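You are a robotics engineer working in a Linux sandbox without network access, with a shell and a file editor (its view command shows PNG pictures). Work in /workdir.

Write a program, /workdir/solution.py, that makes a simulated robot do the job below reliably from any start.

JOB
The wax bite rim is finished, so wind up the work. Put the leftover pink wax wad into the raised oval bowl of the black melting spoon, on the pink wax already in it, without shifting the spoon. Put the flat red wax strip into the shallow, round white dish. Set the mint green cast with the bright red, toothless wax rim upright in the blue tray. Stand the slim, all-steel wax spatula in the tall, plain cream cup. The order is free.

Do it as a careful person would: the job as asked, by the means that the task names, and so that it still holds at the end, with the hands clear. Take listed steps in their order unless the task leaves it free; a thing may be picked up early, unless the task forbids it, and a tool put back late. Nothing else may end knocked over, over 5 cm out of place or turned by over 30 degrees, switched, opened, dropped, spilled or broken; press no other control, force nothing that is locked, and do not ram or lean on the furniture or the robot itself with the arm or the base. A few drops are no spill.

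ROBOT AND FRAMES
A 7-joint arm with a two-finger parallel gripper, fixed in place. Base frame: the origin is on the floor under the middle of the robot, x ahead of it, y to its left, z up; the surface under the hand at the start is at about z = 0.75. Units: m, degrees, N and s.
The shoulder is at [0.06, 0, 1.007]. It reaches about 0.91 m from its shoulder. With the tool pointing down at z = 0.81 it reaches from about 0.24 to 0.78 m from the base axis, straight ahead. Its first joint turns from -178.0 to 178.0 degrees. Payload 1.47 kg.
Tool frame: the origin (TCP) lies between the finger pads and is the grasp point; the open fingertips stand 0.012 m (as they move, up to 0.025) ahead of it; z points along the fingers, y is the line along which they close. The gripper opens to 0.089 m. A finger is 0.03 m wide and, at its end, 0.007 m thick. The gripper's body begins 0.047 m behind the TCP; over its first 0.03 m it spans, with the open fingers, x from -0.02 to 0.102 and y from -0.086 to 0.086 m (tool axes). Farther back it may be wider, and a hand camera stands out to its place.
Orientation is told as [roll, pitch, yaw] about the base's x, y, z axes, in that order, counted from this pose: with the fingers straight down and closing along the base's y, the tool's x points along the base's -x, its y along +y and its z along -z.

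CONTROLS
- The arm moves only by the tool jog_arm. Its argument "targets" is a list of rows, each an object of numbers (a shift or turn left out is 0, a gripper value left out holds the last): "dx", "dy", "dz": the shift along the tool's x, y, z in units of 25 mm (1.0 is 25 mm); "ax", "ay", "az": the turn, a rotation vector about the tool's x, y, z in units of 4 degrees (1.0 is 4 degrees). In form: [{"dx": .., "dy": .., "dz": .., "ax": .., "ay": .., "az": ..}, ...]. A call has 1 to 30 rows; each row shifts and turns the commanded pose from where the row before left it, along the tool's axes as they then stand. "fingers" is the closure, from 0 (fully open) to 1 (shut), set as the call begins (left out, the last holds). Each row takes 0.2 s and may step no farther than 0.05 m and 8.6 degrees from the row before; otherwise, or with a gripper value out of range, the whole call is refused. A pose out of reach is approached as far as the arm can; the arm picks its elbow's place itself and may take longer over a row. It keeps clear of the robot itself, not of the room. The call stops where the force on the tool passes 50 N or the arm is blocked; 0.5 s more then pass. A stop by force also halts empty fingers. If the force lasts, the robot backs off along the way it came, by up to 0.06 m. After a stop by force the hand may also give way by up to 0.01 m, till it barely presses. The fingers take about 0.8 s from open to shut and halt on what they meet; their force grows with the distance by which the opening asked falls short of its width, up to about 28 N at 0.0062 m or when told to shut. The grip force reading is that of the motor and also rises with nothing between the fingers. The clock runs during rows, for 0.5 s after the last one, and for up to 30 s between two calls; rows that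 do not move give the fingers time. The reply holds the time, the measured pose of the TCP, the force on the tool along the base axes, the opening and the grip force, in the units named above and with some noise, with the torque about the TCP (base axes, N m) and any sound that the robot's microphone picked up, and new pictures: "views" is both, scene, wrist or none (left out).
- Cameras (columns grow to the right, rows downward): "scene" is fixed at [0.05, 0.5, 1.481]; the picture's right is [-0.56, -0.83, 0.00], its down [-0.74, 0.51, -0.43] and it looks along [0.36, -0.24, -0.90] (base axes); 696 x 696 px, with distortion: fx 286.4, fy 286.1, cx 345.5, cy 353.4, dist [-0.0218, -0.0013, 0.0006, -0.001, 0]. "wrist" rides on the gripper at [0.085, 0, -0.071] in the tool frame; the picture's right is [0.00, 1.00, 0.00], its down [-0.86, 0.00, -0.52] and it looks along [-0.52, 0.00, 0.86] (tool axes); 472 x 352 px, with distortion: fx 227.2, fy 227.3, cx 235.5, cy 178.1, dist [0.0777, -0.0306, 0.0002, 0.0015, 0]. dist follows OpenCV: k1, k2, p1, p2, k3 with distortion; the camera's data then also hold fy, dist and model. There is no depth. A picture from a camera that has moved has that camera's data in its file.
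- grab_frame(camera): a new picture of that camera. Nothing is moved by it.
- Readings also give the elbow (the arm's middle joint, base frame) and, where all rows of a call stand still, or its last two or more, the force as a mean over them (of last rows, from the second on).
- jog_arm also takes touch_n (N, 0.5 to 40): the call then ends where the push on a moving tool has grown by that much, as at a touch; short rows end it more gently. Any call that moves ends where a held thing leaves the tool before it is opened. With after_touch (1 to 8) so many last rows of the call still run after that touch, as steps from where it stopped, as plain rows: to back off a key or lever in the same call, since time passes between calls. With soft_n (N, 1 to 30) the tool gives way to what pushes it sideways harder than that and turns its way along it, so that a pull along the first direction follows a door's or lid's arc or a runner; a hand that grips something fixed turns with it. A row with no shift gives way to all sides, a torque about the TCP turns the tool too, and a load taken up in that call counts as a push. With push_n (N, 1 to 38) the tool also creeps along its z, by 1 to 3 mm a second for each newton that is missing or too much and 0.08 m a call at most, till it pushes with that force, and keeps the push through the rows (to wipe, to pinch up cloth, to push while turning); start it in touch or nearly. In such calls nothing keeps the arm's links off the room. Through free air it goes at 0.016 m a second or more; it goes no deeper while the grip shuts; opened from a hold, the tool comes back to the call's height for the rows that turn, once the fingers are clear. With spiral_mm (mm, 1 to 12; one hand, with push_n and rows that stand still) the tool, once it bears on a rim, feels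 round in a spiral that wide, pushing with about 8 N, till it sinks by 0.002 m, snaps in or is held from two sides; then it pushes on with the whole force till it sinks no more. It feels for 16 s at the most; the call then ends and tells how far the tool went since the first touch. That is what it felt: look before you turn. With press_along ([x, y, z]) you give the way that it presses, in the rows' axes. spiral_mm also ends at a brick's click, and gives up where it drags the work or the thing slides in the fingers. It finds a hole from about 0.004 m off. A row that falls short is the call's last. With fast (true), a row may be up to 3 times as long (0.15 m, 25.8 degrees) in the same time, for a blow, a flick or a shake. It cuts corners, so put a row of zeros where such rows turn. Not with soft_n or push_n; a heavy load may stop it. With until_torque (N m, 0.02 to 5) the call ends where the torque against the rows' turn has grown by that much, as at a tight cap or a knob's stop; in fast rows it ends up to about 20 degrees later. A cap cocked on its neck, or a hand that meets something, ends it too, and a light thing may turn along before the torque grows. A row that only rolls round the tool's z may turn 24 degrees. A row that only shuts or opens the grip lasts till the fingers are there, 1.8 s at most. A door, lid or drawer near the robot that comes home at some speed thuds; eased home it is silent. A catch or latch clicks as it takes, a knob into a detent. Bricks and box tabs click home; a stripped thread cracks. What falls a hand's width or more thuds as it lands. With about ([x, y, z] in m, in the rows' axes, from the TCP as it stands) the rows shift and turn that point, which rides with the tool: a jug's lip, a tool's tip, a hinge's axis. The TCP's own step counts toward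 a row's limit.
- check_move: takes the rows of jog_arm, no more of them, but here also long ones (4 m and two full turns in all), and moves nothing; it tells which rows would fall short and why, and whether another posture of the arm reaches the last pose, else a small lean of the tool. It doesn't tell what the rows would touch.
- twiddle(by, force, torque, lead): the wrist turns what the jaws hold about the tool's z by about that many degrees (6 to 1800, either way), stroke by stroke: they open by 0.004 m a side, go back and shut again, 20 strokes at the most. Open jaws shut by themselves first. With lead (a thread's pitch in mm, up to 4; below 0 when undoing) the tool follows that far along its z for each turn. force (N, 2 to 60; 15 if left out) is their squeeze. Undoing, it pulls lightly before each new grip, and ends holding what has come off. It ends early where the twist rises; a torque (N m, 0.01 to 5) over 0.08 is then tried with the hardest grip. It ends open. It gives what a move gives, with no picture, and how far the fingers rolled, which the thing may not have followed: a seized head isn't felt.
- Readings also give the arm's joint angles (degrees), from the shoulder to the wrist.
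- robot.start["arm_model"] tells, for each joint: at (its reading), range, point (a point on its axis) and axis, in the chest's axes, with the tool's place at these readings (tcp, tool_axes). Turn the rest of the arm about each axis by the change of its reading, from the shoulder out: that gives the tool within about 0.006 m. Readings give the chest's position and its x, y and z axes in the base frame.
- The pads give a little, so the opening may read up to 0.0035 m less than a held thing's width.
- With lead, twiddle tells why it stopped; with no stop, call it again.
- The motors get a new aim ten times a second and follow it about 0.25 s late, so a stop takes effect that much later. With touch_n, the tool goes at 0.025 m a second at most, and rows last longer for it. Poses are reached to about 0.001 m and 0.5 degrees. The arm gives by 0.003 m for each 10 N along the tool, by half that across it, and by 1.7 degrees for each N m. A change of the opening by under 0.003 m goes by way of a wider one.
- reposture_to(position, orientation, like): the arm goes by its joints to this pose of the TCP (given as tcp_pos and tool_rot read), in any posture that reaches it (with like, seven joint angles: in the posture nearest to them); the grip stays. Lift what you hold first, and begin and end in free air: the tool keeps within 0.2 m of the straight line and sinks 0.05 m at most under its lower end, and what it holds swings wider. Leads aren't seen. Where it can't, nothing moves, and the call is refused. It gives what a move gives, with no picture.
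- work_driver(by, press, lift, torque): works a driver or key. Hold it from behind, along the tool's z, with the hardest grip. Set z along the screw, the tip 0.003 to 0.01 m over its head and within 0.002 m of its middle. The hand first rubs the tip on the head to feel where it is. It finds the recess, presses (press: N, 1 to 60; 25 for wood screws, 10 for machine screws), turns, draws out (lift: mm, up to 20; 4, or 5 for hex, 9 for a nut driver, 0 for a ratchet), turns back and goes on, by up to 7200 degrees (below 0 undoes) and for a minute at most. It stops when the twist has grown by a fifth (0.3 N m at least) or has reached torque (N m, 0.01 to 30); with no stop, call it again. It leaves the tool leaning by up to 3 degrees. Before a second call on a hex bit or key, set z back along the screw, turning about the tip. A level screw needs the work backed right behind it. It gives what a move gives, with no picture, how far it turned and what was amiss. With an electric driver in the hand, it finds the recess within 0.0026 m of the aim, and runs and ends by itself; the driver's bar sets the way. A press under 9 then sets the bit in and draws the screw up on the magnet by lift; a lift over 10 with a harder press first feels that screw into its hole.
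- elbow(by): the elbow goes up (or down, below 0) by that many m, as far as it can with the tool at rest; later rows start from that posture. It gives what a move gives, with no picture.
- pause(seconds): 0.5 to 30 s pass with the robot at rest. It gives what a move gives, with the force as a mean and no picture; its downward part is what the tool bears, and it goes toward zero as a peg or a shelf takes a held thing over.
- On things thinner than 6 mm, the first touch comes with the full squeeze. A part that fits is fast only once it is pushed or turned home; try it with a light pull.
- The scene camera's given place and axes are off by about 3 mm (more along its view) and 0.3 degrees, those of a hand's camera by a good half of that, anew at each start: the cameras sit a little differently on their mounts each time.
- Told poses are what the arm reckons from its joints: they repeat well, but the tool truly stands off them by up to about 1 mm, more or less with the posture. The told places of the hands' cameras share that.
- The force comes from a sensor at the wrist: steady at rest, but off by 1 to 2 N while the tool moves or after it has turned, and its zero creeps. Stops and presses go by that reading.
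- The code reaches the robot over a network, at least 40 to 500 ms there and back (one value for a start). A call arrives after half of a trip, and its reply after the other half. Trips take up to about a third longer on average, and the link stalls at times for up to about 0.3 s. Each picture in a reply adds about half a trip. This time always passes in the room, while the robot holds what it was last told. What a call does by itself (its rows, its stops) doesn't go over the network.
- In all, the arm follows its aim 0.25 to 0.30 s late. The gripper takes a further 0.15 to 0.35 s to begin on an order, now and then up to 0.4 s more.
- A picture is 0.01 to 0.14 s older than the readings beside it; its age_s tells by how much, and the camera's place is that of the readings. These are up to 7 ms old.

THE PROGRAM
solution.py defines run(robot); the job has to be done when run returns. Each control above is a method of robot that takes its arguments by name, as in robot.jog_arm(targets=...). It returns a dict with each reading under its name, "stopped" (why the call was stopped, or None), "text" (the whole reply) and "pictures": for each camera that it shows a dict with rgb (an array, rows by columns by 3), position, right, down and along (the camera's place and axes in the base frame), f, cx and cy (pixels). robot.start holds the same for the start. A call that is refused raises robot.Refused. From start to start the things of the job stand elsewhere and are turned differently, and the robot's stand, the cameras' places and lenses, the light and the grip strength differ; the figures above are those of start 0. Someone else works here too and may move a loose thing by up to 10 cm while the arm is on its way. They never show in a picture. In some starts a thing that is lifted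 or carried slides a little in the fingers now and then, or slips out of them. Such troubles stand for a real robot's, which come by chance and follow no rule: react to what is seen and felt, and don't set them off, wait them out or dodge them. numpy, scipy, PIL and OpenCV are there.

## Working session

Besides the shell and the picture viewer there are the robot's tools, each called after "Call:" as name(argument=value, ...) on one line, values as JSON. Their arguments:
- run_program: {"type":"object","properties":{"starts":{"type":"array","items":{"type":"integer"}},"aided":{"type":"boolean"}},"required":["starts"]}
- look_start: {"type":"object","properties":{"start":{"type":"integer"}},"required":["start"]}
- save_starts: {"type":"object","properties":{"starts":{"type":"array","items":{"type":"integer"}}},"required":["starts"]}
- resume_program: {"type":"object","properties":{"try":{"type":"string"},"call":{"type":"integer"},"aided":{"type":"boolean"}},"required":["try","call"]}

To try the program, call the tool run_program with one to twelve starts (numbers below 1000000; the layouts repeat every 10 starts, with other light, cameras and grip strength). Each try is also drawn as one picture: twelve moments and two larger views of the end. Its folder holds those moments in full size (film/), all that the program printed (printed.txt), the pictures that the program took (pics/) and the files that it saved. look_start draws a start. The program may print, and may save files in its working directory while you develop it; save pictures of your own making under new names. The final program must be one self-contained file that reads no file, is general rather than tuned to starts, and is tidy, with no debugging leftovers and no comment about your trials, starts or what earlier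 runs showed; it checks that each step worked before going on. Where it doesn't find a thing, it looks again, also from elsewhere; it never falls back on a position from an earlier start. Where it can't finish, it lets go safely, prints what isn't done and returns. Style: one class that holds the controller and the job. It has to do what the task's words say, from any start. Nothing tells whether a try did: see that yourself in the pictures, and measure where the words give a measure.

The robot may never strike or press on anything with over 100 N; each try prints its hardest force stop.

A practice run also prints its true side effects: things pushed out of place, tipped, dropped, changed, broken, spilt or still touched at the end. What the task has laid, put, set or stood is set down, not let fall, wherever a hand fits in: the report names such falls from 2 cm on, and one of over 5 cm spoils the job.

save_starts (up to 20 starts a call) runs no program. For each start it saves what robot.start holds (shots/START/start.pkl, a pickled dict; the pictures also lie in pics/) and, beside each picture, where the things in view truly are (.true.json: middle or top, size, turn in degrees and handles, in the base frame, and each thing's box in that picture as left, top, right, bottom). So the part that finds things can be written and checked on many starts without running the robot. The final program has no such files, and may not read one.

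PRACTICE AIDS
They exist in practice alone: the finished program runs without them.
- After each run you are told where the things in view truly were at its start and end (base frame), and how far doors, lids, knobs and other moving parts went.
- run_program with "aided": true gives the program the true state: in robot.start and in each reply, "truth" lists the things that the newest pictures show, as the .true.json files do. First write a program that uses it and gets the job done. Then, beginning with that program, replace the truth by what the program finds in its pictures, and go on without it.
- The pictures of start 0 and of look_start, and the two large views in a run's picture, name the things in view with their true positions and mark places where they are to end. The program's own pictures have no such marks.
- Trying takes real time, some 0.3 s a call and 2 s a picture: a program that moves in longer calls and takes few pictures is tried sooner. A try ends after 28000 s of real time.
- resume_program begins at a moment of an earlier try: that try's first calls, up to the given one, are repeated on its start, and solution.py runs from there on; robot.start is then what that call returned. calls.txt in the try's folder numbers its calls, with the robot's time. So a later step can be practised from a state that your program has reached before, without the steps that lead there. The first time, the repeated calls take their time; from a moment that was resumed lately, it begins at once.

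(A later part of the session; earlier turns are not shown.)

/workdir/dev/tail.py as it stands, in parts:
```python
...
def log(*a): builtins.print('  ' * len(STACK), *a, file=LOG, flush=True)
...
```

Call:
run_program(starts=[20,21,22,23,24,25,26,27,28,29], aided=true)

```text
start 20: the program ran to its end; ended at 299 s after 152 calls; force stops 0; side effects: none; picture: runs/009_start20/film.png
truly, at the start (base frame, m): pink wax wad middle [0.216, 0.509, 0.76], turned -164.0 degrees; melting spoon bowl top [0.387, 0.282, 0.815], turned -45.0 degrees; red wax strip middle [0.53, 0.187, 0.752], turned -142.0 degrees; white plastic dish middle [0.222, 0.628, 0.758], turned -131.0 degrees; mint cast with wax rim middle [0.391, 0.453, 0.766], turned 59.0 degrees; finished tray top [0.018, 0.598, 0.754], turned 141.0 degrees; steel wax spatula middle [0.517, 0.339, 0.754], turned -21.0 degrees; instrument cup middle [0.361, 0.089, 0.798], turned -114.0 degrees
truly, at the end (base frame, m): pink wax wad middle [0.388, 0.283, 0.828], turned -137.0 degrees; melting spoon bowl top [0.387, 0.282, 0.815], turned -45.0 degrees; red wax strip middle [0.22, 0.628, 0.756], turned -74.0 degrees; white plastic dish middle [0.222, 0.628, 0.758], turned -131.0 degrees; mint cast with wax rim middle [0.019, 0.599, 0.769], turned 66.0 degrees; finished tray top [0.018, 0.599, 0.754], turned 141.0 degrees; steel wax spatula middle [0.361, 0.074, 0.826], turned -89.0 degrees; instrument cup middle [0.361, 0.089, 0.798], turned -114.0 degrees; blue job tray middle [0.018, 0.599, 0.765], turned 141.0 degrees; wax melting spoon middle [0.351, 0.313, 0.787], turned -45.0 degrees
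truly, parts that move: tooth case lid turns from 0 (shut) to 150 (open) degrees: -0 at the start, -0 to -0 on the way, -0 at the end; tooth case lid turns from 0 (shut) to 150 (open) degrees: -0 at the start, -0 to -0 on the way, -0 at the end; tooth case lid turns from 0 (shut) to 150 (open) degrees: -0 at the start, -0 to -0 on the way, -0 at the end; tooth case lid turns from 0 (shut) to 150 (open) degrees: -0 at the start, -0 to -0 on the way, -0 at the end; tooth case lid turns from 0 (shut) to 150 (open) degrees: -0 at the start, -0 to -0 on the way, -0 at the end; tooth case lid turns from 0 (shut) to 150 (open) degrees: -0 at the start, -0 to -0 on the way, -0 at the end

start 21: the program ran to its end; ended at 631 s after 328 calls; force stops 0; side effects: none; picture: runs/009_start21/film.png
truly, at the start (base frame, m): pink wax wad middle [0.209, 0.356, 0.76], turned 165.0 degrees; melting spoon bowl top [0.422, 0.388, 0.815], turned -45.0 degrees; red wax strip middle [0.331, 0.276, 0.752], turned 138.0 degrees; white plastic dish middle [0.178, 0.768, 0.758], turned -5.0 degrees; mint cast with wax rim middle [0.42, 0.618, 0.766], turned 147.0 degrees; finished tray top [0.028, 0.646, 0.754], turned -104.0 degrees; steel wax spatula middle [0.611, 0.482, 0.754], turned -137.0 degrees; instrument cup middle [0.502, 0.296, 0.798], turned 78.0 degrees; blue job tray middle [0.028, 0.646, 0.765], turned -104.0 degrees
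truly, at the end (base frame, m): pink wax wad middle [0.422, 0.39, 0.828], turned -131.0 degrees; melting spoon bowl top [0.422, 0.388, 0.815], turned -45.0 degrees; red wax strip middle [0.174, 0.764, 0.756], turned 171.0 degrees; white plastic dish middle [0.177, 0.766, 0.758], turned -6.0 degrees; mint cast with wax rim middle [0.029, 0.644, 0.769], turned 76.0 degrees; finished tray top [0.028, 0.646, 0.754], turned -104.0 degrees; steel wax spatula middle [0.513, 0.283, 0.827], turned -28.0 degrees; instrument cup middle [0.503, 0.296, 0.798], turned 76.0 degrees; blue job tray middle [0.028, 0.646, 0.765], turned -104.0 degrees
truly, parts that move: tooth case lid turns from 0 (shut) to 150 (open) degrees: -0 at the start, -0 to -0 on the way, -0 at the end; tooth case lid turns from 0 (shut) to 150 (open) degrees: -0 at the start, -0 to -0 on the way, -0 at the end; tooth case lid turns from 0 (shut) to 150 (open) degrees: -0 at the start, -0 to -0 on the way, -0 at the end; tooth case lid turns from 0 (shut) to 150 (open) degrees: -0 at the start, -0 to -0 on the way, -0 at the end; tooth case lid turns from 0 (shut) to 150 (open) degrees: -0 at the start, -0 to -0 on the way, -0 at the end; tooth case lid turns from 0 (shut) to 150 (open) degrees: -0 at the start, -0 to -0 on the way, -0 at the end; tooth case lid turns from 0 (shut) to 150 (open) degrees: -0 at the start, -0 to -0 on the way, -0 at the end; tooth case lid turns from 0 (shut) to 150 (open) degrees: -0 at the start, -0 to -0 on the way, -0 at the end

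start 22: the program ran to its end; ended at 242 s after 152 calls; force stops 0; side effects: none; picture: runs/009_start22/film.png
truly, at the start (base frame, m): pink wax wad middle [0.326, 0.186, 0.76], turned 92.0 degrees; melting spoon bowl top [0.387, 0.353, 0.815], turned -45.0 degrees; red wax strip middle [0.226, 0.301, 0.752], turned 141.0 degrees; white plastic dish middle [0.145, 0.761, 0.758], turned 15.0 degrees; mint cast with wax rim middle [0.399, 0.601, 0.766], turned 0.0 degrees; finished tray top [0.117, 0.479, 0.754], turned 84.0 degrees; steel wax spatula middle [0.455, 0.456, 0.754], turned 133.0 degrees; instrument cup middle [0.426, 0.216, 0.798], turned -72.0 degrees; white note middle [0.656, 0.462, 1.012], turned -45.0 degrees; torch head middle [0.69, 0.301, 0.828], turned -45.0 degrees; cream note middle [0.504, 0.606, 1.012], turned -45.0 degrees; wax sheet box middle [0.778, 0.495, 1.101], turned -42.0 degrees; wax sheet box middle [0.778, 0.495, 1.073], turned -45.0 degrees; cream study cast middle [0.635, 0.62, 1.074], turned -31.0 degrees; alcohol torch bottle middle [0.689, 0.301, 0.807], turned -45.0 degrees; wax melting spoon middle [0.351, 0.384, 0.787], turned -45.0 degrees
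truly, at the end (base frame, m): pink wax wad middle [0.386, 0.351, 0.828], turned 47.0 degrees; melting spoon bowl top [0.387, 0.353, 0.815], turned -45.0 degrees; red wax strip middle [0.142, 0.752, 0.756], turned 174.0 degrees; white plastic dish middle [0.145, 0.76, 0.758], turned 15.0 degrees; mint cast with wax rim middle [0.118, 0.482, 0.769], turned 10.0 degrees; finished tray top [0.117, 0.48, 0.754], turned 84.0 degrees; steel wax spatula middle [0.418, 0.228, 0.826], turned 119.0 degrees; instrument cup middle [0.426, 0.216, 0.798], turned -72.0 degrees; blue job tray middle [0.117, 0.48, 0.765], turned 84.0 degrees; wax melting spoon middle [0.351, 0.384, 0.787], turned -45.0 degrees; beige note middle [0.452, 0.669, 1.012], turned -45.0 degrees; yellow note middle [0.37, 0.75, 1.027], turned -45.0 degrees; cream note middle [0.504, 0.606, 1.012], turned -45.0 degrees
truly, parts that move: tooth case lid turns from 0 (shut) to 150 (open) degrees: -0 at the start, -0 to -0 on the way, -0 at the end; tooth case lid turns from 0 (shut) to 150 (open) degrees: -0 at the start, -0 to -0 on the way, -0 at the end; tooth case lid turns from 0 (shut) to 150 (open) degrees: -0 at the start, -0 to -0 on the way, -0 at the end; tooth case lid turns from 0 (shut) to 150 (open) degrees: -0 at the start, -0 to -0 on the way, -0 at the end; tooth case lid turns from 0 (shut) to 150 (open) degrees: -0 at the start, -0 to -0 on the way, -0 at the end; tooth case lid turns from 0 (shut) to 150 (open) degrees: -0 at the start, -0 to -0 on the way, -0 at the end; tooth case lid turns from 0 (shut) to 150 (open) degrees: -0 at the start, -0 to -0 on the way, -0 at the end; tooth case lid turns from 0 (shut) to 150 (open) degrees: -0 at the start, -0 to -0 on the way, -0 at the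 end

start 23: the program ran to its end; ended at 253 s after 145 calls; force stops 0; side effects: none; picture: runs/009_start23/film.png
truly, at the start (base frame, m): pink wax wad middle [0.149, 0.301, 0.76], turned 55.0 degrees; melting spoon bowl top [0.387, 0.282, 0.815], turned -45.0 degrees; red wax strip middle [0.409, 0.145, 0.752], turned -120.0 degrees; white plastic dish middle [0.209, 0.672, 0.758], turned -11.0 degrees; mint cast with wax rim middle [0.407, 0.521, 0.766], turned 171.0 degrees; finished tray top [0.116, 0.45, 0.754], turned -170.0 degrees; steel wax spatula middle [0.474, 0.363, 0.754], turned 111.0 degrees; instrument cup middle [0.528, 0.189, 0.798], turned -121.0 degrees; blue job tray middle [0.116, 0.45, 0.765], turned -170.0 degrees; wax melting spoon middle [0.351, 0.313, 0.787], turned -45.0 degrees; beige note middle [0.452, 0.598, 1.012], turned -45.0 degrees; yellow note middle [0.37, 0.679, 1.027], turned -45.0 degrees; cream note middle [0.504, 0.536, 1.012], turned -45.0 degrees
truly, at the end (base frame, m): pink wax wad middle [0.387, 0.281, 0.828], turned 46.0 degrees; melting spoon bowl top [0.387, 0.282, 0.815], turned -45.0 degrees; red wax strip middle [0.207, 0.672, 0.756], turned -72.0 degrees; white plastic dish middle [0.209, 0.672, 0.758], turned -11.0 degrees; mint cast with wax rim middle [0.116, 0.448, 0.769], turned -94.0 degrees; finished tray top [0.116, 0.45, 0.754], turned -170.0 degrees; steel wax spatula middle [0.525, 0.203, 0.826], turned 93.0 degrees; instrument cup middle [0.528, 0.189, 0.798], turned -121.0 degrees; blue job tray middle [0.116, 0.45, 0.765], turned -170.0 degrees; wax melting spoon middle [0.351, 0.313, 0.787], turned -45.0 degrees; yellow note middle [0.37, 0.679, 1.027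], turned -45.0 degrees; beige note middle [0.452, 0.598, 1.012], turned -45.0 degrees; cream note middle [0.504, 0.536, 1.012], turned -45.0 degrees
truly, parts that move: tooth case lid turns from 0 (shut) to 150 (open) degrees: -0 at the start, -0 to -0 on the way, -0 at the end; tooth case lid turns from 0 (shut) to 150 (open) degrees: -0 at the start, -0 to -0 on the way, -0 at the end; tooth case lid turns from 0 (shut) to 150 (open) degrees: -0 at the start, -0 to -0 on the way, -0 at the end; tooth case lid turns from 0 (shut) to 150 (open) degrees: -0 at the start, -0 to -0 on the way, -0 at the end; tooth case lid turns from 0 (shut) to 150 (open) degrees: -0 at the start, -0 to -0 on the way, -0 at the end; tooth case lid turns from 0 (shut) to 150 (open) degrees: -0 at the start, -0 to -0 on the way, -0 at the end; tooth case lid turns from 0 (shut) to 150 (open) degrees: -0 at the start, -0 to -0 on the way, -0 at the end; tooth case lid turns from 0 (shut) to 150 (open) degrees: -0 at the start, -0 to -0 on the way, -0 at the end

start 24: the program ran to its end; ended at 283 s after 175 calls; force stops 0; side effects: none; picture: runs/009_start24/film.png
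truly, at the start (base frame, m): pink wax wad middle [0.346, 0.427, 0.76], turned -71.0 degrees; melting spoon bowl top [0.458, 0.282, 0.815], turned -45.0 degrees; red wax strip middle [0.44, 0.188, 0.752], turned -112.0 degrees; white plastic dish middle [0.275, 0.714, 0.758], turned 142.0 degrees; mint cast with wax rim middle [0.411, 0.547, 0.766], turned 73.0 degrees; finished tray top [0.124, 0.639, 0.754], turned 29.0 degrees; steel wax spatula middle [0.605, 0.301, 0.754], turned -57.0 degrees; instrument cup middle [0.498, 0.136, 0.798], turned 4.0 degrees; wax melting spoon middle [0.422, 0.313, 0.787], turned -45.0 degrees; white note middle [0.727, 0.392, 1.012], turned -45.0 degrees; torch head middle [0.761, 0.23, 0.828], turned -45.0 degrees; cream note middle [0.575, 0.536, 1.012], turned -45.0 degrees
truly, at the end (base frame, m): pink wax wad middle [0.458, 0.283, 0.828], turned -135.0 degrees; melting spoon bowl top [0.458, 0.282, 0.815], turned -45.0 degrees; red wax strip middle [0.273, 0.714, 0.756], turned 104.0 degrees; white plastic dish middle [0.275, 0.714, 0.758], turned 142.0 degrees; mint cast with wax rim middle [0.122, 0.64, 0.769], turned 29.0 degrees; finished tray top [0.124, 0.639, 0.754], turned 29.0 degrees; steel wax spatula middle [0.505, 0.123, 0.826], turned -56.0 degrees; instrument cup middle [0.498, 0.136, 0.798], turned 4.0 degrees; blue job tray middle [0.124, 0.639, 0.765], turned 29.0 degrees; wax melting spoon middle [0.422, 0.313, 0.787], turned -45.0 degrees
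truly, parts that move: tooth case lid turns from 0 (shut) to 150 (open) degrees: -0 at the start, -0 to -0 on the way, -0 at the end; tooth case lid turns from 0 (shut) to 150 (open) degrees: -0 at the start, -0 to -0 on the way, -0 at the end; tooth case lid turns from 0 (shut) to 150 (open) degrees: -0 at the start, -0 to -0 on the way, -0 at the end; tooth case lid turns from 0 (shut) to 150 (open) degrees: -0 at the start, -0 to -0 on the way, -0 at the end; tooth case lid turns from 0 (shut) to 150 (open) degrees: -0 at the start, -0 to -0 on the way, -0 at the end; tooth case lid turns from 0 (shut) to 150 (open) degrees: -0 at the start, -0 to -0 on the way, -0 at the end; tooth case lid turns from 0 (shut) to 150 (open) degrees: -0 at the start, -0 to -0 on the way, -0 at the end; tooth case lid turns from 0 (shut) to 150 (open) degrees: -0 at the start, -0 to -0 on the way, -0 at the end

start 25: the program ran to its end; ended at 362 s after 195 calls; force stops 0; side effects: none; picture: runs/009_start25/film.png
truly, at the start (base frame, m): pink wax wad middle [0.298, 0.51, 0.76], turned -51.0 degrees; melting spoon bowl top [0.422, 0.317, 0.815], turned -45.0 degrees; red wax strip middle [0.428, 0.393, 0.752], turned -64.0 degrees; white plastic dish middle [0.23, 0.717, 0.758], turned -97.0 degrees; mint cast with wax rim middle [0.419, 0.526, 0.766], turned 79.0 degrees; finished tray top [0.109, 0.518, 0.754], turned 34.0 degrees; steel wax spatula middle [0.526, 0.41, 0.754], turned 153.0 degrees; instrument cup middle [0.479, 0.234, 0.798], turned -135.0 degrees
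truly, at the end (base frame, m): pink wax wad middle [0.426, 0.331, 0.828], turned -123.0 degrees; melting spoon bowl top [0.424, 0.331, 0.815], turned -33.0 degrees; red wax strip middle [0.229, 0.717, 0.756], turned 47.0 degrees; white plastic dish middle [0.23, 0.717, 0.758], turned -97.0 degrees; mint cast with wax rim middle [0.109, 0.519, 0.769], turned 108.0 degrees; finished tray top [0.109, 0.518, 0.754], turned 34.0 degrees; instrument cup middle [0.479, 0.234, 0.798], turned -135.0 degrees; blue job tray middle [0.109, 0.518, 0.765], turned 34.0 degrees; wax melting spoon middle [0.382, 0.354, 0.787], turned -33.0 degrees; yellow note middle [0.406, 0.715, 1.027], turned -45.0 degrees
truly, parts that move: tooth case lid turns from 0 (shut) to 150 (open) degrees: -0 at the start, -0 to -0 on the way, -0 at the end; tooth case lid turns from 0 (shut) to 150 (open) degrees: -0 at the start, -0 to -0 on the way, -0 at the end; tooth case lid turns from 0 (shut) to 150 (open) degrees: -0 at the start, -0 to -0 on the way, -0 at the end; tooth case lid turns from 0 (shut) to 150 (open) degrees: -0 at the start, -0 to -0 on the way, -0 at the end; tooth case lid turns from 0 (shut) to 150 (open) degrees: -0 at the start, -0 to -0 on the way, -0 at the end; tooth case lid turns from 0 (shut) to 150 (open) degrees: -0 at the start, -0 to -0 on the way, -0 at the end; tooth case lid turns from 0 (shut) to 150 (open) degrees: -0 at the start, -0 to -0 on the way, -0 at the end; tooth case lid turns from 0 (shut) to 150 (open) degrees: -0 at the start, -0 to -0 on the way, -0 at the end

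start 26: the program ran to its end; ended at 791 s after 503 calls; force stops 0; side effects: none; picture: runs/009_start26/film.png
truly, at the start (base frame, m): pink wax wad middle [0.264, 0.4, 0.76], turned 60.0 degrees; melting spoon bowl top [0.422, 0.317, 0.815], turned -45.0 degrees; red wax strip middle [0.305, 0.441, 0.752], turned -112.0 degrees; white plastic dish middle [0.22, 0.716, 0.758], turned -116.0 degrees; mint cast with wax rim middle [0.449, 0.505, 0.766], turned 28.0 degrees; finished tray top [0.116, 0.496, 0.754], turned -21.0 degrees; steel wax spatula middle [0.542, 0.363, 0.754], turned 125.0 degrees; instrument cup middle [0.424, 0.15, 0.798], turned 91.0 degrees; wax melting spoon middle [0.387, 0.349, 0.787], turned -45.0 degrees; torch head middle [0.725, 0.265, 0.828], turned -45.0 degrees
truly, at the end (base frame, m): pink wax wad middle [0.422, 0.316, 0.828], turned 46.0 degrees; melting spoon bowl top [0.422, 0.317, 0.815], turned -45.0 degrees; red wax strip middle [0.237, 0.676, 0.756], turned -17.0 degrees; white plastic dish middle [0.238, 0.678, 0.758], turned -126.0 degrees; mint cast with wax rim middle [0.116, 0.496, 0.769], turned 69.0 degrees; finished tray top [0.116, 0.496, 0.754], turned -21.0 degrees; steel wax spatula middle [0.431, 0.131, 0.831], turned 113.0 degrees; instrument cup middle [0.424, 0.15, 0.798], turned 91.0 degrees; blue job tray middle [0.116, 0.496, 0.765], turned -21.0 degrees; wax melting spoon middle [0.387, 0.349, 0.787], turned -45.0 degrees
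truly, parts that move: tooth case lid turns from 0 (shut) to 150 (open) degrees: -0 at the start, -0 to -0 on the way, -0 at the end; tooth case lid turns from 0 (shut) to 150 (open) degrees: -0 at the start, -0 to -0 on the way, -0 at the end; tooth case lid turns from 0 (shut) to 150 (open) degrees: -0 at the start, -0 to -0 on the way, -0 at the end; tooth case lid turns from 0 (shut) to 150 (open) degrees: -0 at the start, -0 to -0 on the way, -0 at the end

start 27: the program ran to its end; ended at 834 s after 408 calls; force stops 0; side effects: none; picture: runs/009_start27/film.png
truly, at the start (base frame, m): pink wax wad middle [0.363, 0.269, 0.76], turned -74.0 degrees; melting spoon bowl top [0.523, -0.025, 0.815], turned -90.0 degrees; red wax strip middle [0.381, 0.067, 0.752], turned 93.0 degrees; white plastic dish middle [0.66, 0.386, 0.758], turned -123.0 degrees; mint cast with wax rim middle [0.672, 0.202, 0.766], turned -5.0 degrees; finished tray top [0.424, 0.458, 0.754], turned -100.0 degrees; steel wax spatula middle [0.63, -0.07, 0.754], turned -97.0 degrees; instrument cup middle [0.448, -0.158, 0.798], turned -102.0 degrees; wax melting spoon middle [0.52, 0.023, 0.787], turned -90.0 degrees; white note middle [0.791, -0.137, 1.012], turned -90.0 degrees; cream note middle [0.785, 0.072, 1.012], turned -90.0 degrees; beige note middle [0.793, 0.153, 1.012], turned -90.0 degrees; torch head middle [0.7, -0.276, 0.828], turned -90.0 degrees; wick holder middle [0.765, -0.019, 0.777], turned -90.0 degrees; cream study cast middle [0.887, -0.011, 1.074], turned -76.0 degrees; oilcloth mat middle [0.734, 0.03, 0.75], turned -90.0 degrees
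truly, at the end (base frame, m): pink wax wad middle [0.522, -0.018, 0.828], turned -179.0 degrees; red wax strip middle [0.484, 0.084, 0.752], turned 84.0 degrees; white plastic dish middle [0.66, 0.386, 0.758], turned -123.0 degrees; mint cast with wax rim middle [0.426, 0.458, 0.769], turned 3.0 degrees; finished tray top [0.424, 0.458, 0.754], turned -100.0 degrees; instrument cup middle [0.448, -0.158, 0.798], turned -102.0 degrees; blue job tray middle [0.424, 0.458, 0.765], turned -100.0 degrees
truly, parts that move: tooth case lid turns from 0 (shut) to 150 (open) degrees: -0 at the start, -0 to -0 on the way, -0 at the end; tooth case lid turns from 0 (shut) to 150 (open) degrees: -0 at the start, -0 to -0 on the way, -0 at the end; tooth case lid turns from 0 (shut) to 150 (open) degrees: -0 at the start, -0 to -0 on the way, -0 at the end; tooth case lid turns from 0 (shut) to 150 (open) degrees: -0 at the start, -0 to -0 on the way, -0 at the end; tooth case lid turns from 0 (shut) to 150 (open) degrees: -0 at the start, -0 to -0 on the way, -0 at the end; tooth case lid turns from 0 (shut) to 150 (open) degrees: -0 at the start, -0 to -0 on the way, -0 at the end; tooth case lid turns from 0 (shut) to 150 (open) degrees: -0 at the start, -0 to -0 on the way, -0 at the end
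Not done: the strip was not seen in the dish.
Not done: the spatula was not seen in the cup.

start 28: the program ran to its end; ended at 277 s after 151 calls; force stops 0; side effects: none; picture: runs/009_start28/film.png
truly, at the start (base frame, m): pink wax wad middle [0.359, 0.228, 0.76], turned 115.0 degrees; melting spoon bowl top [0.523, -0.075, 0.815], turned -90.0 degrees; red wax strip middle [0.366, -0.083, 0.752], turned 155.0 degrees; white plastic dish middle [0.632, 0.297, 0.758], turned 4.0 degrees; mint cast with wax rim middle [0.653, 0.104, 0.766], turned 53.0 degrees; finished tray top [0.455, 0.451, 0.754], turned -169.0 degrees; steel wax spatula middle [0.649, -0.126, 0.754], turned 94.0 degrees; instrument cup middle [0.534, -0.223, 0.798], turned 151.0 degrees; yellow note middle [0.792, 0.218, 1.027], turned -90.0 degrees; wax melting spoon middle [0.52, -0.027, 0.787], turned -90.0 degrees; beige note middle [0.793, 0.103, 1.012], turned -90.0 degrees; cream note middle [0.785, 0.022, 1.012], turned -90.0 degrees
truly, at the end (base frame, m): pink wax wad middle [0.522, -0.074, 0.828], turned 2.0 degrees; melting spoon bowl top [0.523, -0.075, 0.815], turned -90.0 degrees; red wax strip middle [0.631, 0.298, 0.756], turned 178.0 degrees; white plastic dish middle [0.632, 0.297, 0.758], turned 4.0 degrees; mint cast with wax rim middle [0.452, 0.452, 0.769], turned 102.0 degrees; finished tray top [0.455, 0.451, 0.754], turned -169.0 degrees; steel wax spatula middle [0.522, -0.239, 0.831], turned 66.0 degrees; instrument cup middle [0.534, -0.223, 0.798], turned 151.0 degrees; blue job tray middle [0.455, 0.451, 0.765], turned -169.0 degrees
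truly, parts that move: tooth case lid turns from 0 (shut) to 150 (open) degrees: -0 at the start, -0 to -0 on the way, -0 at the end; tooth case lid turns from 0 (shut) to 150 (open) degrees: -0 at the start, -0 to -0 on the way, -0 at the end; tooth case lid turns from 0 (shut) to 150 (open) degrees: -0 at the start, -0 to -0 on the way, -0 at the end; tooth case lid turns from 0 (shut) to 150 (open) degrees: -0 at the start, -0 to -0 on the way, -0 at the end; tooth case lid turns from 0 (shut) to 150 (open) degrees: -0 at the start, -0 to -0 on the way, -0 at the end; tooth case lid turns from 0 (shut) to 150 (open) degrees: -0 at the start, -0 to -0 on the way, -0 at the end

start 29: the program ran to its end; ended at 362 s after 192 calls; force stops 0; side effects: none; picture: runs/009_start29/film.png
truly, at the start (base frame, m): pink wax wad middle [0.544, 0.256, 0.76], turned 119.0 degrees; melting spoon bowl top [0.493, 0.317, 0.815], turned -45.0 degrees; red wax strip middle [0.364, 0.46, 0.752], turned 161.0 degrees; white plastic dish middle [0.275, 0.703, 0.758], turned 131.0 degrees; mint cast with wax rim middle [0.519, 0.479, 0.766], turned -131.0 degrees; finished tray top [0.129, 0.6, 0.754], turned -93.0 degrees; steel wax spatula middle [0.638, 0.39, 0.754], turned 140.0 degrees; instrument cup middle [0.406, 0.219, 0.798], turned 127.0 degrees
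truly, at the end (base frame, m): pink wax wad middle [0.492, 0.318, 0.827], turned -130.0 degrees; melting spoon bowl top [0.493, 0.317, 0.815], turned -45.0 degrees; red wax strip middle [0.274, 0.703, 0.756], turned 163.0 degrees; white plastic dish middle [0.276, 0.703, 0.758], turned 131.0 degrees; mint cast with wax rim middle [0.131, 0.602, 0.769], turned -92.0 degrees; finished tray top [0.129, 0.6, 0.754], turned -93.0 degrees; steel wax spatula middle [0.416, 0.207, 0.826], turned 126.0 degrees; instrument cup middle [0.406, 0.219, 0.798], turned 127.0 degrees; blue job tray middle [0.129, 0.6, 0.765], turned -93.0 degrees; wax melting spoon middle [0.457, 0.349, 0.787], turned -45.0 degrees
truly, parts that move: tooth case lid turns from 0 (shut) to 150 (open) degrees: -0 at the start, -0 to -0 on the way, -0 at the end; tooth case lid turns from 0 (shut) to 150 (open) degrees: -0 at the start, -0 to -0 on the way, -0 at the end; tooth case lid turns from 0 (shut) to 150 (open) degrees: -0 at the start, -0 to -0 on the way, -0 at the end; tooth case lid turns from 0 (shut) to 150 (open) degrees: -0 at the start, -0 to -0 on the way, -0 at the end; tooth case lid turns from 0 (shut) to 150 (open) degrees: -0 at the start, -0 to -0 on the way, -0 at the end; tooth case lid turns from 0 (shut) to 150 (open) degrees: -0 at the start, -0 to -0 on the way, -0 at the end
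```

```bash
cd /workdir/runs && cat > ../dev/lg.sh <<'E'
#!/bin/bash
# condensed log
grep -E '!!|>>|False|None|END|^ *(pick|put) .*->|way' /workdir/runs/$1/log.txt | grep -v 'back_out' | sed 's/^ *//' | cut -c1-${2:-130}
E
chmod +x ../dev/lg.sh; for s in 25 27; do echo == $s; ../dev/lg.sh 009_start$s | head -70; done
```

```text
== 25
way 0 of 106 cost 0.6 spin -157 [0. 0. 0.] 0.086
pick cast -> True z 0.7958 gap 0.0599
way 0 of 174 cost 0.1 spin -157 [0. 0. 0.] ([0.1086, 0.5177, 0.7797] .)
put  -> True z 0.8308 gap 0.0739
way 0 of 470 cost 5.6 spin 68 [ 4. -9.  0.] 0.026
>> moved 94.2 melting spoon bowl [0.422 0.317 0.815] [0.42  0.313 0.815] tcp [0.4259, 0.3959, 0.8311]
>> moved 100.9 red wax strip [0.428 0.393 0.752] [0.485 0.312 0.752] tcp [0.4256, 0.3959, 0.7852]
still_there strip -> False z 0.7771 gap 0.026
pick strip -> False z 0.7771 gap 0.026
way 0 of 34 cost 9.6 spin 54 [  2. -30.   0.] 0.038
>> moved 117.2 melting spoon bowl [0.42  0.313 0.815] [0.417 0.31  0.814] tcp [0.4801, 0.3334, 0.8336]
>> moved 131.7 red wax strip [0.485 0.312 0.752] [0.491 0.308 0.752] tcp [0.4797, 0.3337, 0.7796]
pick strip -> False z 0.7795 gap 0.0
!! 136.2 stopped in row 3: the held thing left the tool; the commanded pose is  [0.48, 0.334, 0.7866] 0.0
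way 0 of 50 cost 11.2 spin -85 [0. 0. 0.] 0.026
>> moved 147.3 melting spoon bowl [0.416 0.31  0.815] [0.418 0.309 0.812] tcp [0.4841, 0.3144, 0.8303]
>> moved 149.0 melting spoon bowl [0.418 0.309 0.812] [0.437 0.32  0.802] tcp [0.4844, 0.3145, 0.8303]
>> moved 155.3 melting spoon bowl [0.437 0.321 0.802] [0.447 0.319 0.776] tcp [0.4848, 0.315, 0.7978]
pick strip -> False z 0.7978 gap 0.026
>> moved 156.9 melting spoon bowl [0.447 0.319 0.776] [0.433 0.326 0.808] tcp [0.4839, 0.3147, 0.8379]
>> moved 161.3 melting spoon bowl [0.433 0.326 0.808] [0.428 0.328 0.815] tcp [0.4521, 0.2802, 0.9041]
way 0 of 59 cost 11.2 spin 74 [  3. -10.   0.] 0.038
>> moved 178.7 melting spoon bowl [0.428 0.328 0.815] [0.426 0.329 0.811] tcp [0.5018, 0.2967, 0.7763]
>> moved 182.9 red wax strip [0.491 0.307 0.752] [0.498 0.311 0.753] tcp [0.5025, 0.2971, 0.7778]
>> moved 185.1 melting spoon bowl [0.426 0.33  0.812] [0.424 0.331 0.815] tcp [0.5021, 0.2973, 0.7978]
pick strip -> True z 0.7978 gap 0.0129
way 0 of 161 cost 0.4 spin 151 [7. 7. 0.] ([0.2391, 0.7267, 0.7801] .)
put  -> True z 0.8322 gap 0.0263
way 0 of 356 cost 0.0 spin -25 [0. 0. 0.] 0.052
pick wad -> True z 0.7995 gap 0.0252
way 0 of 10 cost 0.0 spin -76 [0. 0. 0.] ([0.4234, 0.331, 0.8479] .)
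>> moved 266.0 pink wax wad [0.424 0.331 0.833] [0.426 0.331 0.828] tcp [0.4245, 0.3311, 0.8525]
put  -> True z 0.902 gap 0.0389
way 0 of 84 cost 0.2 spin -64 [0. 0. 0.] 0.032
pick spatula -> True z 0.7961 gap 0.0073
way 0 of 10 cost 0.9 spin 73 [-18.  70.   0.] ([0.4758, 0.2395, 0.8783] .)
>> moved 326.6 steel wax spatula [0.474 0.246 0.833] [0.476 0.249 0.826] tcp [0.4761, 0.2393, 0.8801]
put  -> True z 0.9485 gap 0.0207
is_placed spatula -> False z 0.9888 gap 0.0888
pick spatula -> False z 0.9049 gap 0.0888
END ['cast', 'spatula', 'strip', 'wad'] 361.5 cpu 21.447030571
== 27
search cup (0.000 None) #10
search cup (0.000 None) #11
locate cup -> False z 0.999 gap 0.0889
way 0 of 106 cost 0.6 spin 158 [0. 0. 0.] 0.086
>> moved 116.9 mint cast with wax rim [0.672 0.202 0.766] [0.673 0.199 0.766] tcp [0.6704, 0.1989, 0.7761]
pick cast -> True z 0.7955 gap 0.0593
way 0 of 180 cost 0.2 spin 133 [0. 0. 0.] ([0.4245, 0.4571, 0.7797] .)
put  -> True z 0.8379 gap 0.0733
way 0 of 1100 cost 0.2 spin 80 [0. 0. 0.] 0.038
>> moved 169.4 red wax strip [0.381 0.067 0.752] [0.477 0.083 0.752] tcp [0.3802, 0.0671, 0.7825]
still_there strip -> False z 0.7754 gap 0.0382
pick strip -> False z 0.7754 gap 0.0382
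way 0 of 18 cost 10.9 spin -78 [ 14. -27.   0.] 0.050
pick strip -> False z 0.7799 gap 0.0
way 0 of 10 cost 17.0 spin -82 [  6. -14.   0.] 0.050
pick strip -> False z 0.8069 gap 0.0499
way 0 of 2 cost 19.8 spin -84 [ 11. -28.   0.] 0.050
pick strip -> False z 0.8011 gap 0.0499
way 0 of 6 cost 18.0 spin -84 [ 11. -28.   0.] 0.050
pick strip -> False z 0.8002 gap 0.0499
way 0 of 8 cost 16.7 spin -84 [ 11. -28.   0.] 0.050
pick strip -> False z 0.7999 gap 0.0499
way 0 of 360 cost 0.0 spin -25 [0. 0. 0.] 0.052
pick wad -> True z 0.7997 gap 0.0254
way 0 of 10 cost 0.0 spin -89 [0. 0. 0.] ([0.523, -0.0243, 0.8479] .)
>> moved 360.2 pink wax wad [ 0.522 -0.024  0.831] [ 0.523 -0.026  0.828] tcp [0.523, -0.0246, 0.8524]
put  -> True z 0.9024 gap 0.0382
search cup (0.000 None) #52
search cup (0.000 None) #53
locate cup -> False z 0.9994 gap 0.0889
way 0 of 2 cost 20.6 spin -84 [ 11. -28.   0.] 0.050
pick strip -> False z 0.8003 gap 0.0499
way 0 of 20 cost 13.0 spin -83 [ 11. -28.   0.] 0.050
>> moved 475.6 red wax strip [0.479 0.083 0.752] [0.482 0.083 0.752] tcp [0.4752, 0.113, 0.7794]
pick strip -> False z 0.7794 gap 0.0
way 0 of 2 cost 22.7 spin -87 [  9. -29.   0.] 0.038
pick strip -> False z 0.8031 gap 0.0382
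way 0 of 4 cost 19.9 spin -87 [  7. -21.   0.] 0.050
pick strip -> False z 0.8047 gap 0.0495
way 0 of 12 cost 15.3 spin -86 [ 10. -28.   0.] 0.050
pick strip -> False z 0.8004 gap 0.0495
way 0 of 16 cost 13.1 spin -86 [ 10. -28.   0.] 0.050
pick strip -> False z 0.8004 gap 0.0495
>> moved 567.7 pink wax wad [ 0.522 -0.024  0.827] [ 0.523 -0.021  0.828] tcp [0.4786, 0.1129, 0.8411]
search cup (0.000 None) #81
search cup (0.000 None) #82
locate cup -> False z 0.9986 gap 0.0889
way 0 of 6 cost 18.4 spin -87 [  9. -29.   0.] 0.050
pick strip -> False z 0.801 gap 0.0499
way 0 of 18 cost 12.3 spin -85 [ 10. -28.   0.] 0.050
pick strip -> False z 0.7796 gap 0.0
way 0 of 2 cost 22.0 spin 89 [  7. -29.   0.] 0.050
pick strip -> False z 0.8024 gap 0.0499
way 0 of 2 cost 21.4 spin 89 [  7. -29.   0.] 0.050
pick strip -> False z 0.8027 gap 0.0499
way 0 of 2 cost 21.2 spin 89 [  7. -29.   0.] 0.050
pick strip -> False z 0.802 gap 0.0499
way 0 of 8 cost 16.2 spin -90 [  8. -29.   0.] 0.050
>> moved 775.3 pink wax wad [ 0.523 -0.022  0.828] [ 0.522 -0.018  0.828] tcp [0.4831, 0.1147, 0.8009]
pick strip -> False z 0.8009 gap 0.0499
search cup (0.000 None) #109
search cup (0.000 None) #110
locate cup -> False z 0.9989 gap 0.0889
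END ['cast', 'wad'] 833.7 cpu 49.109130064
```

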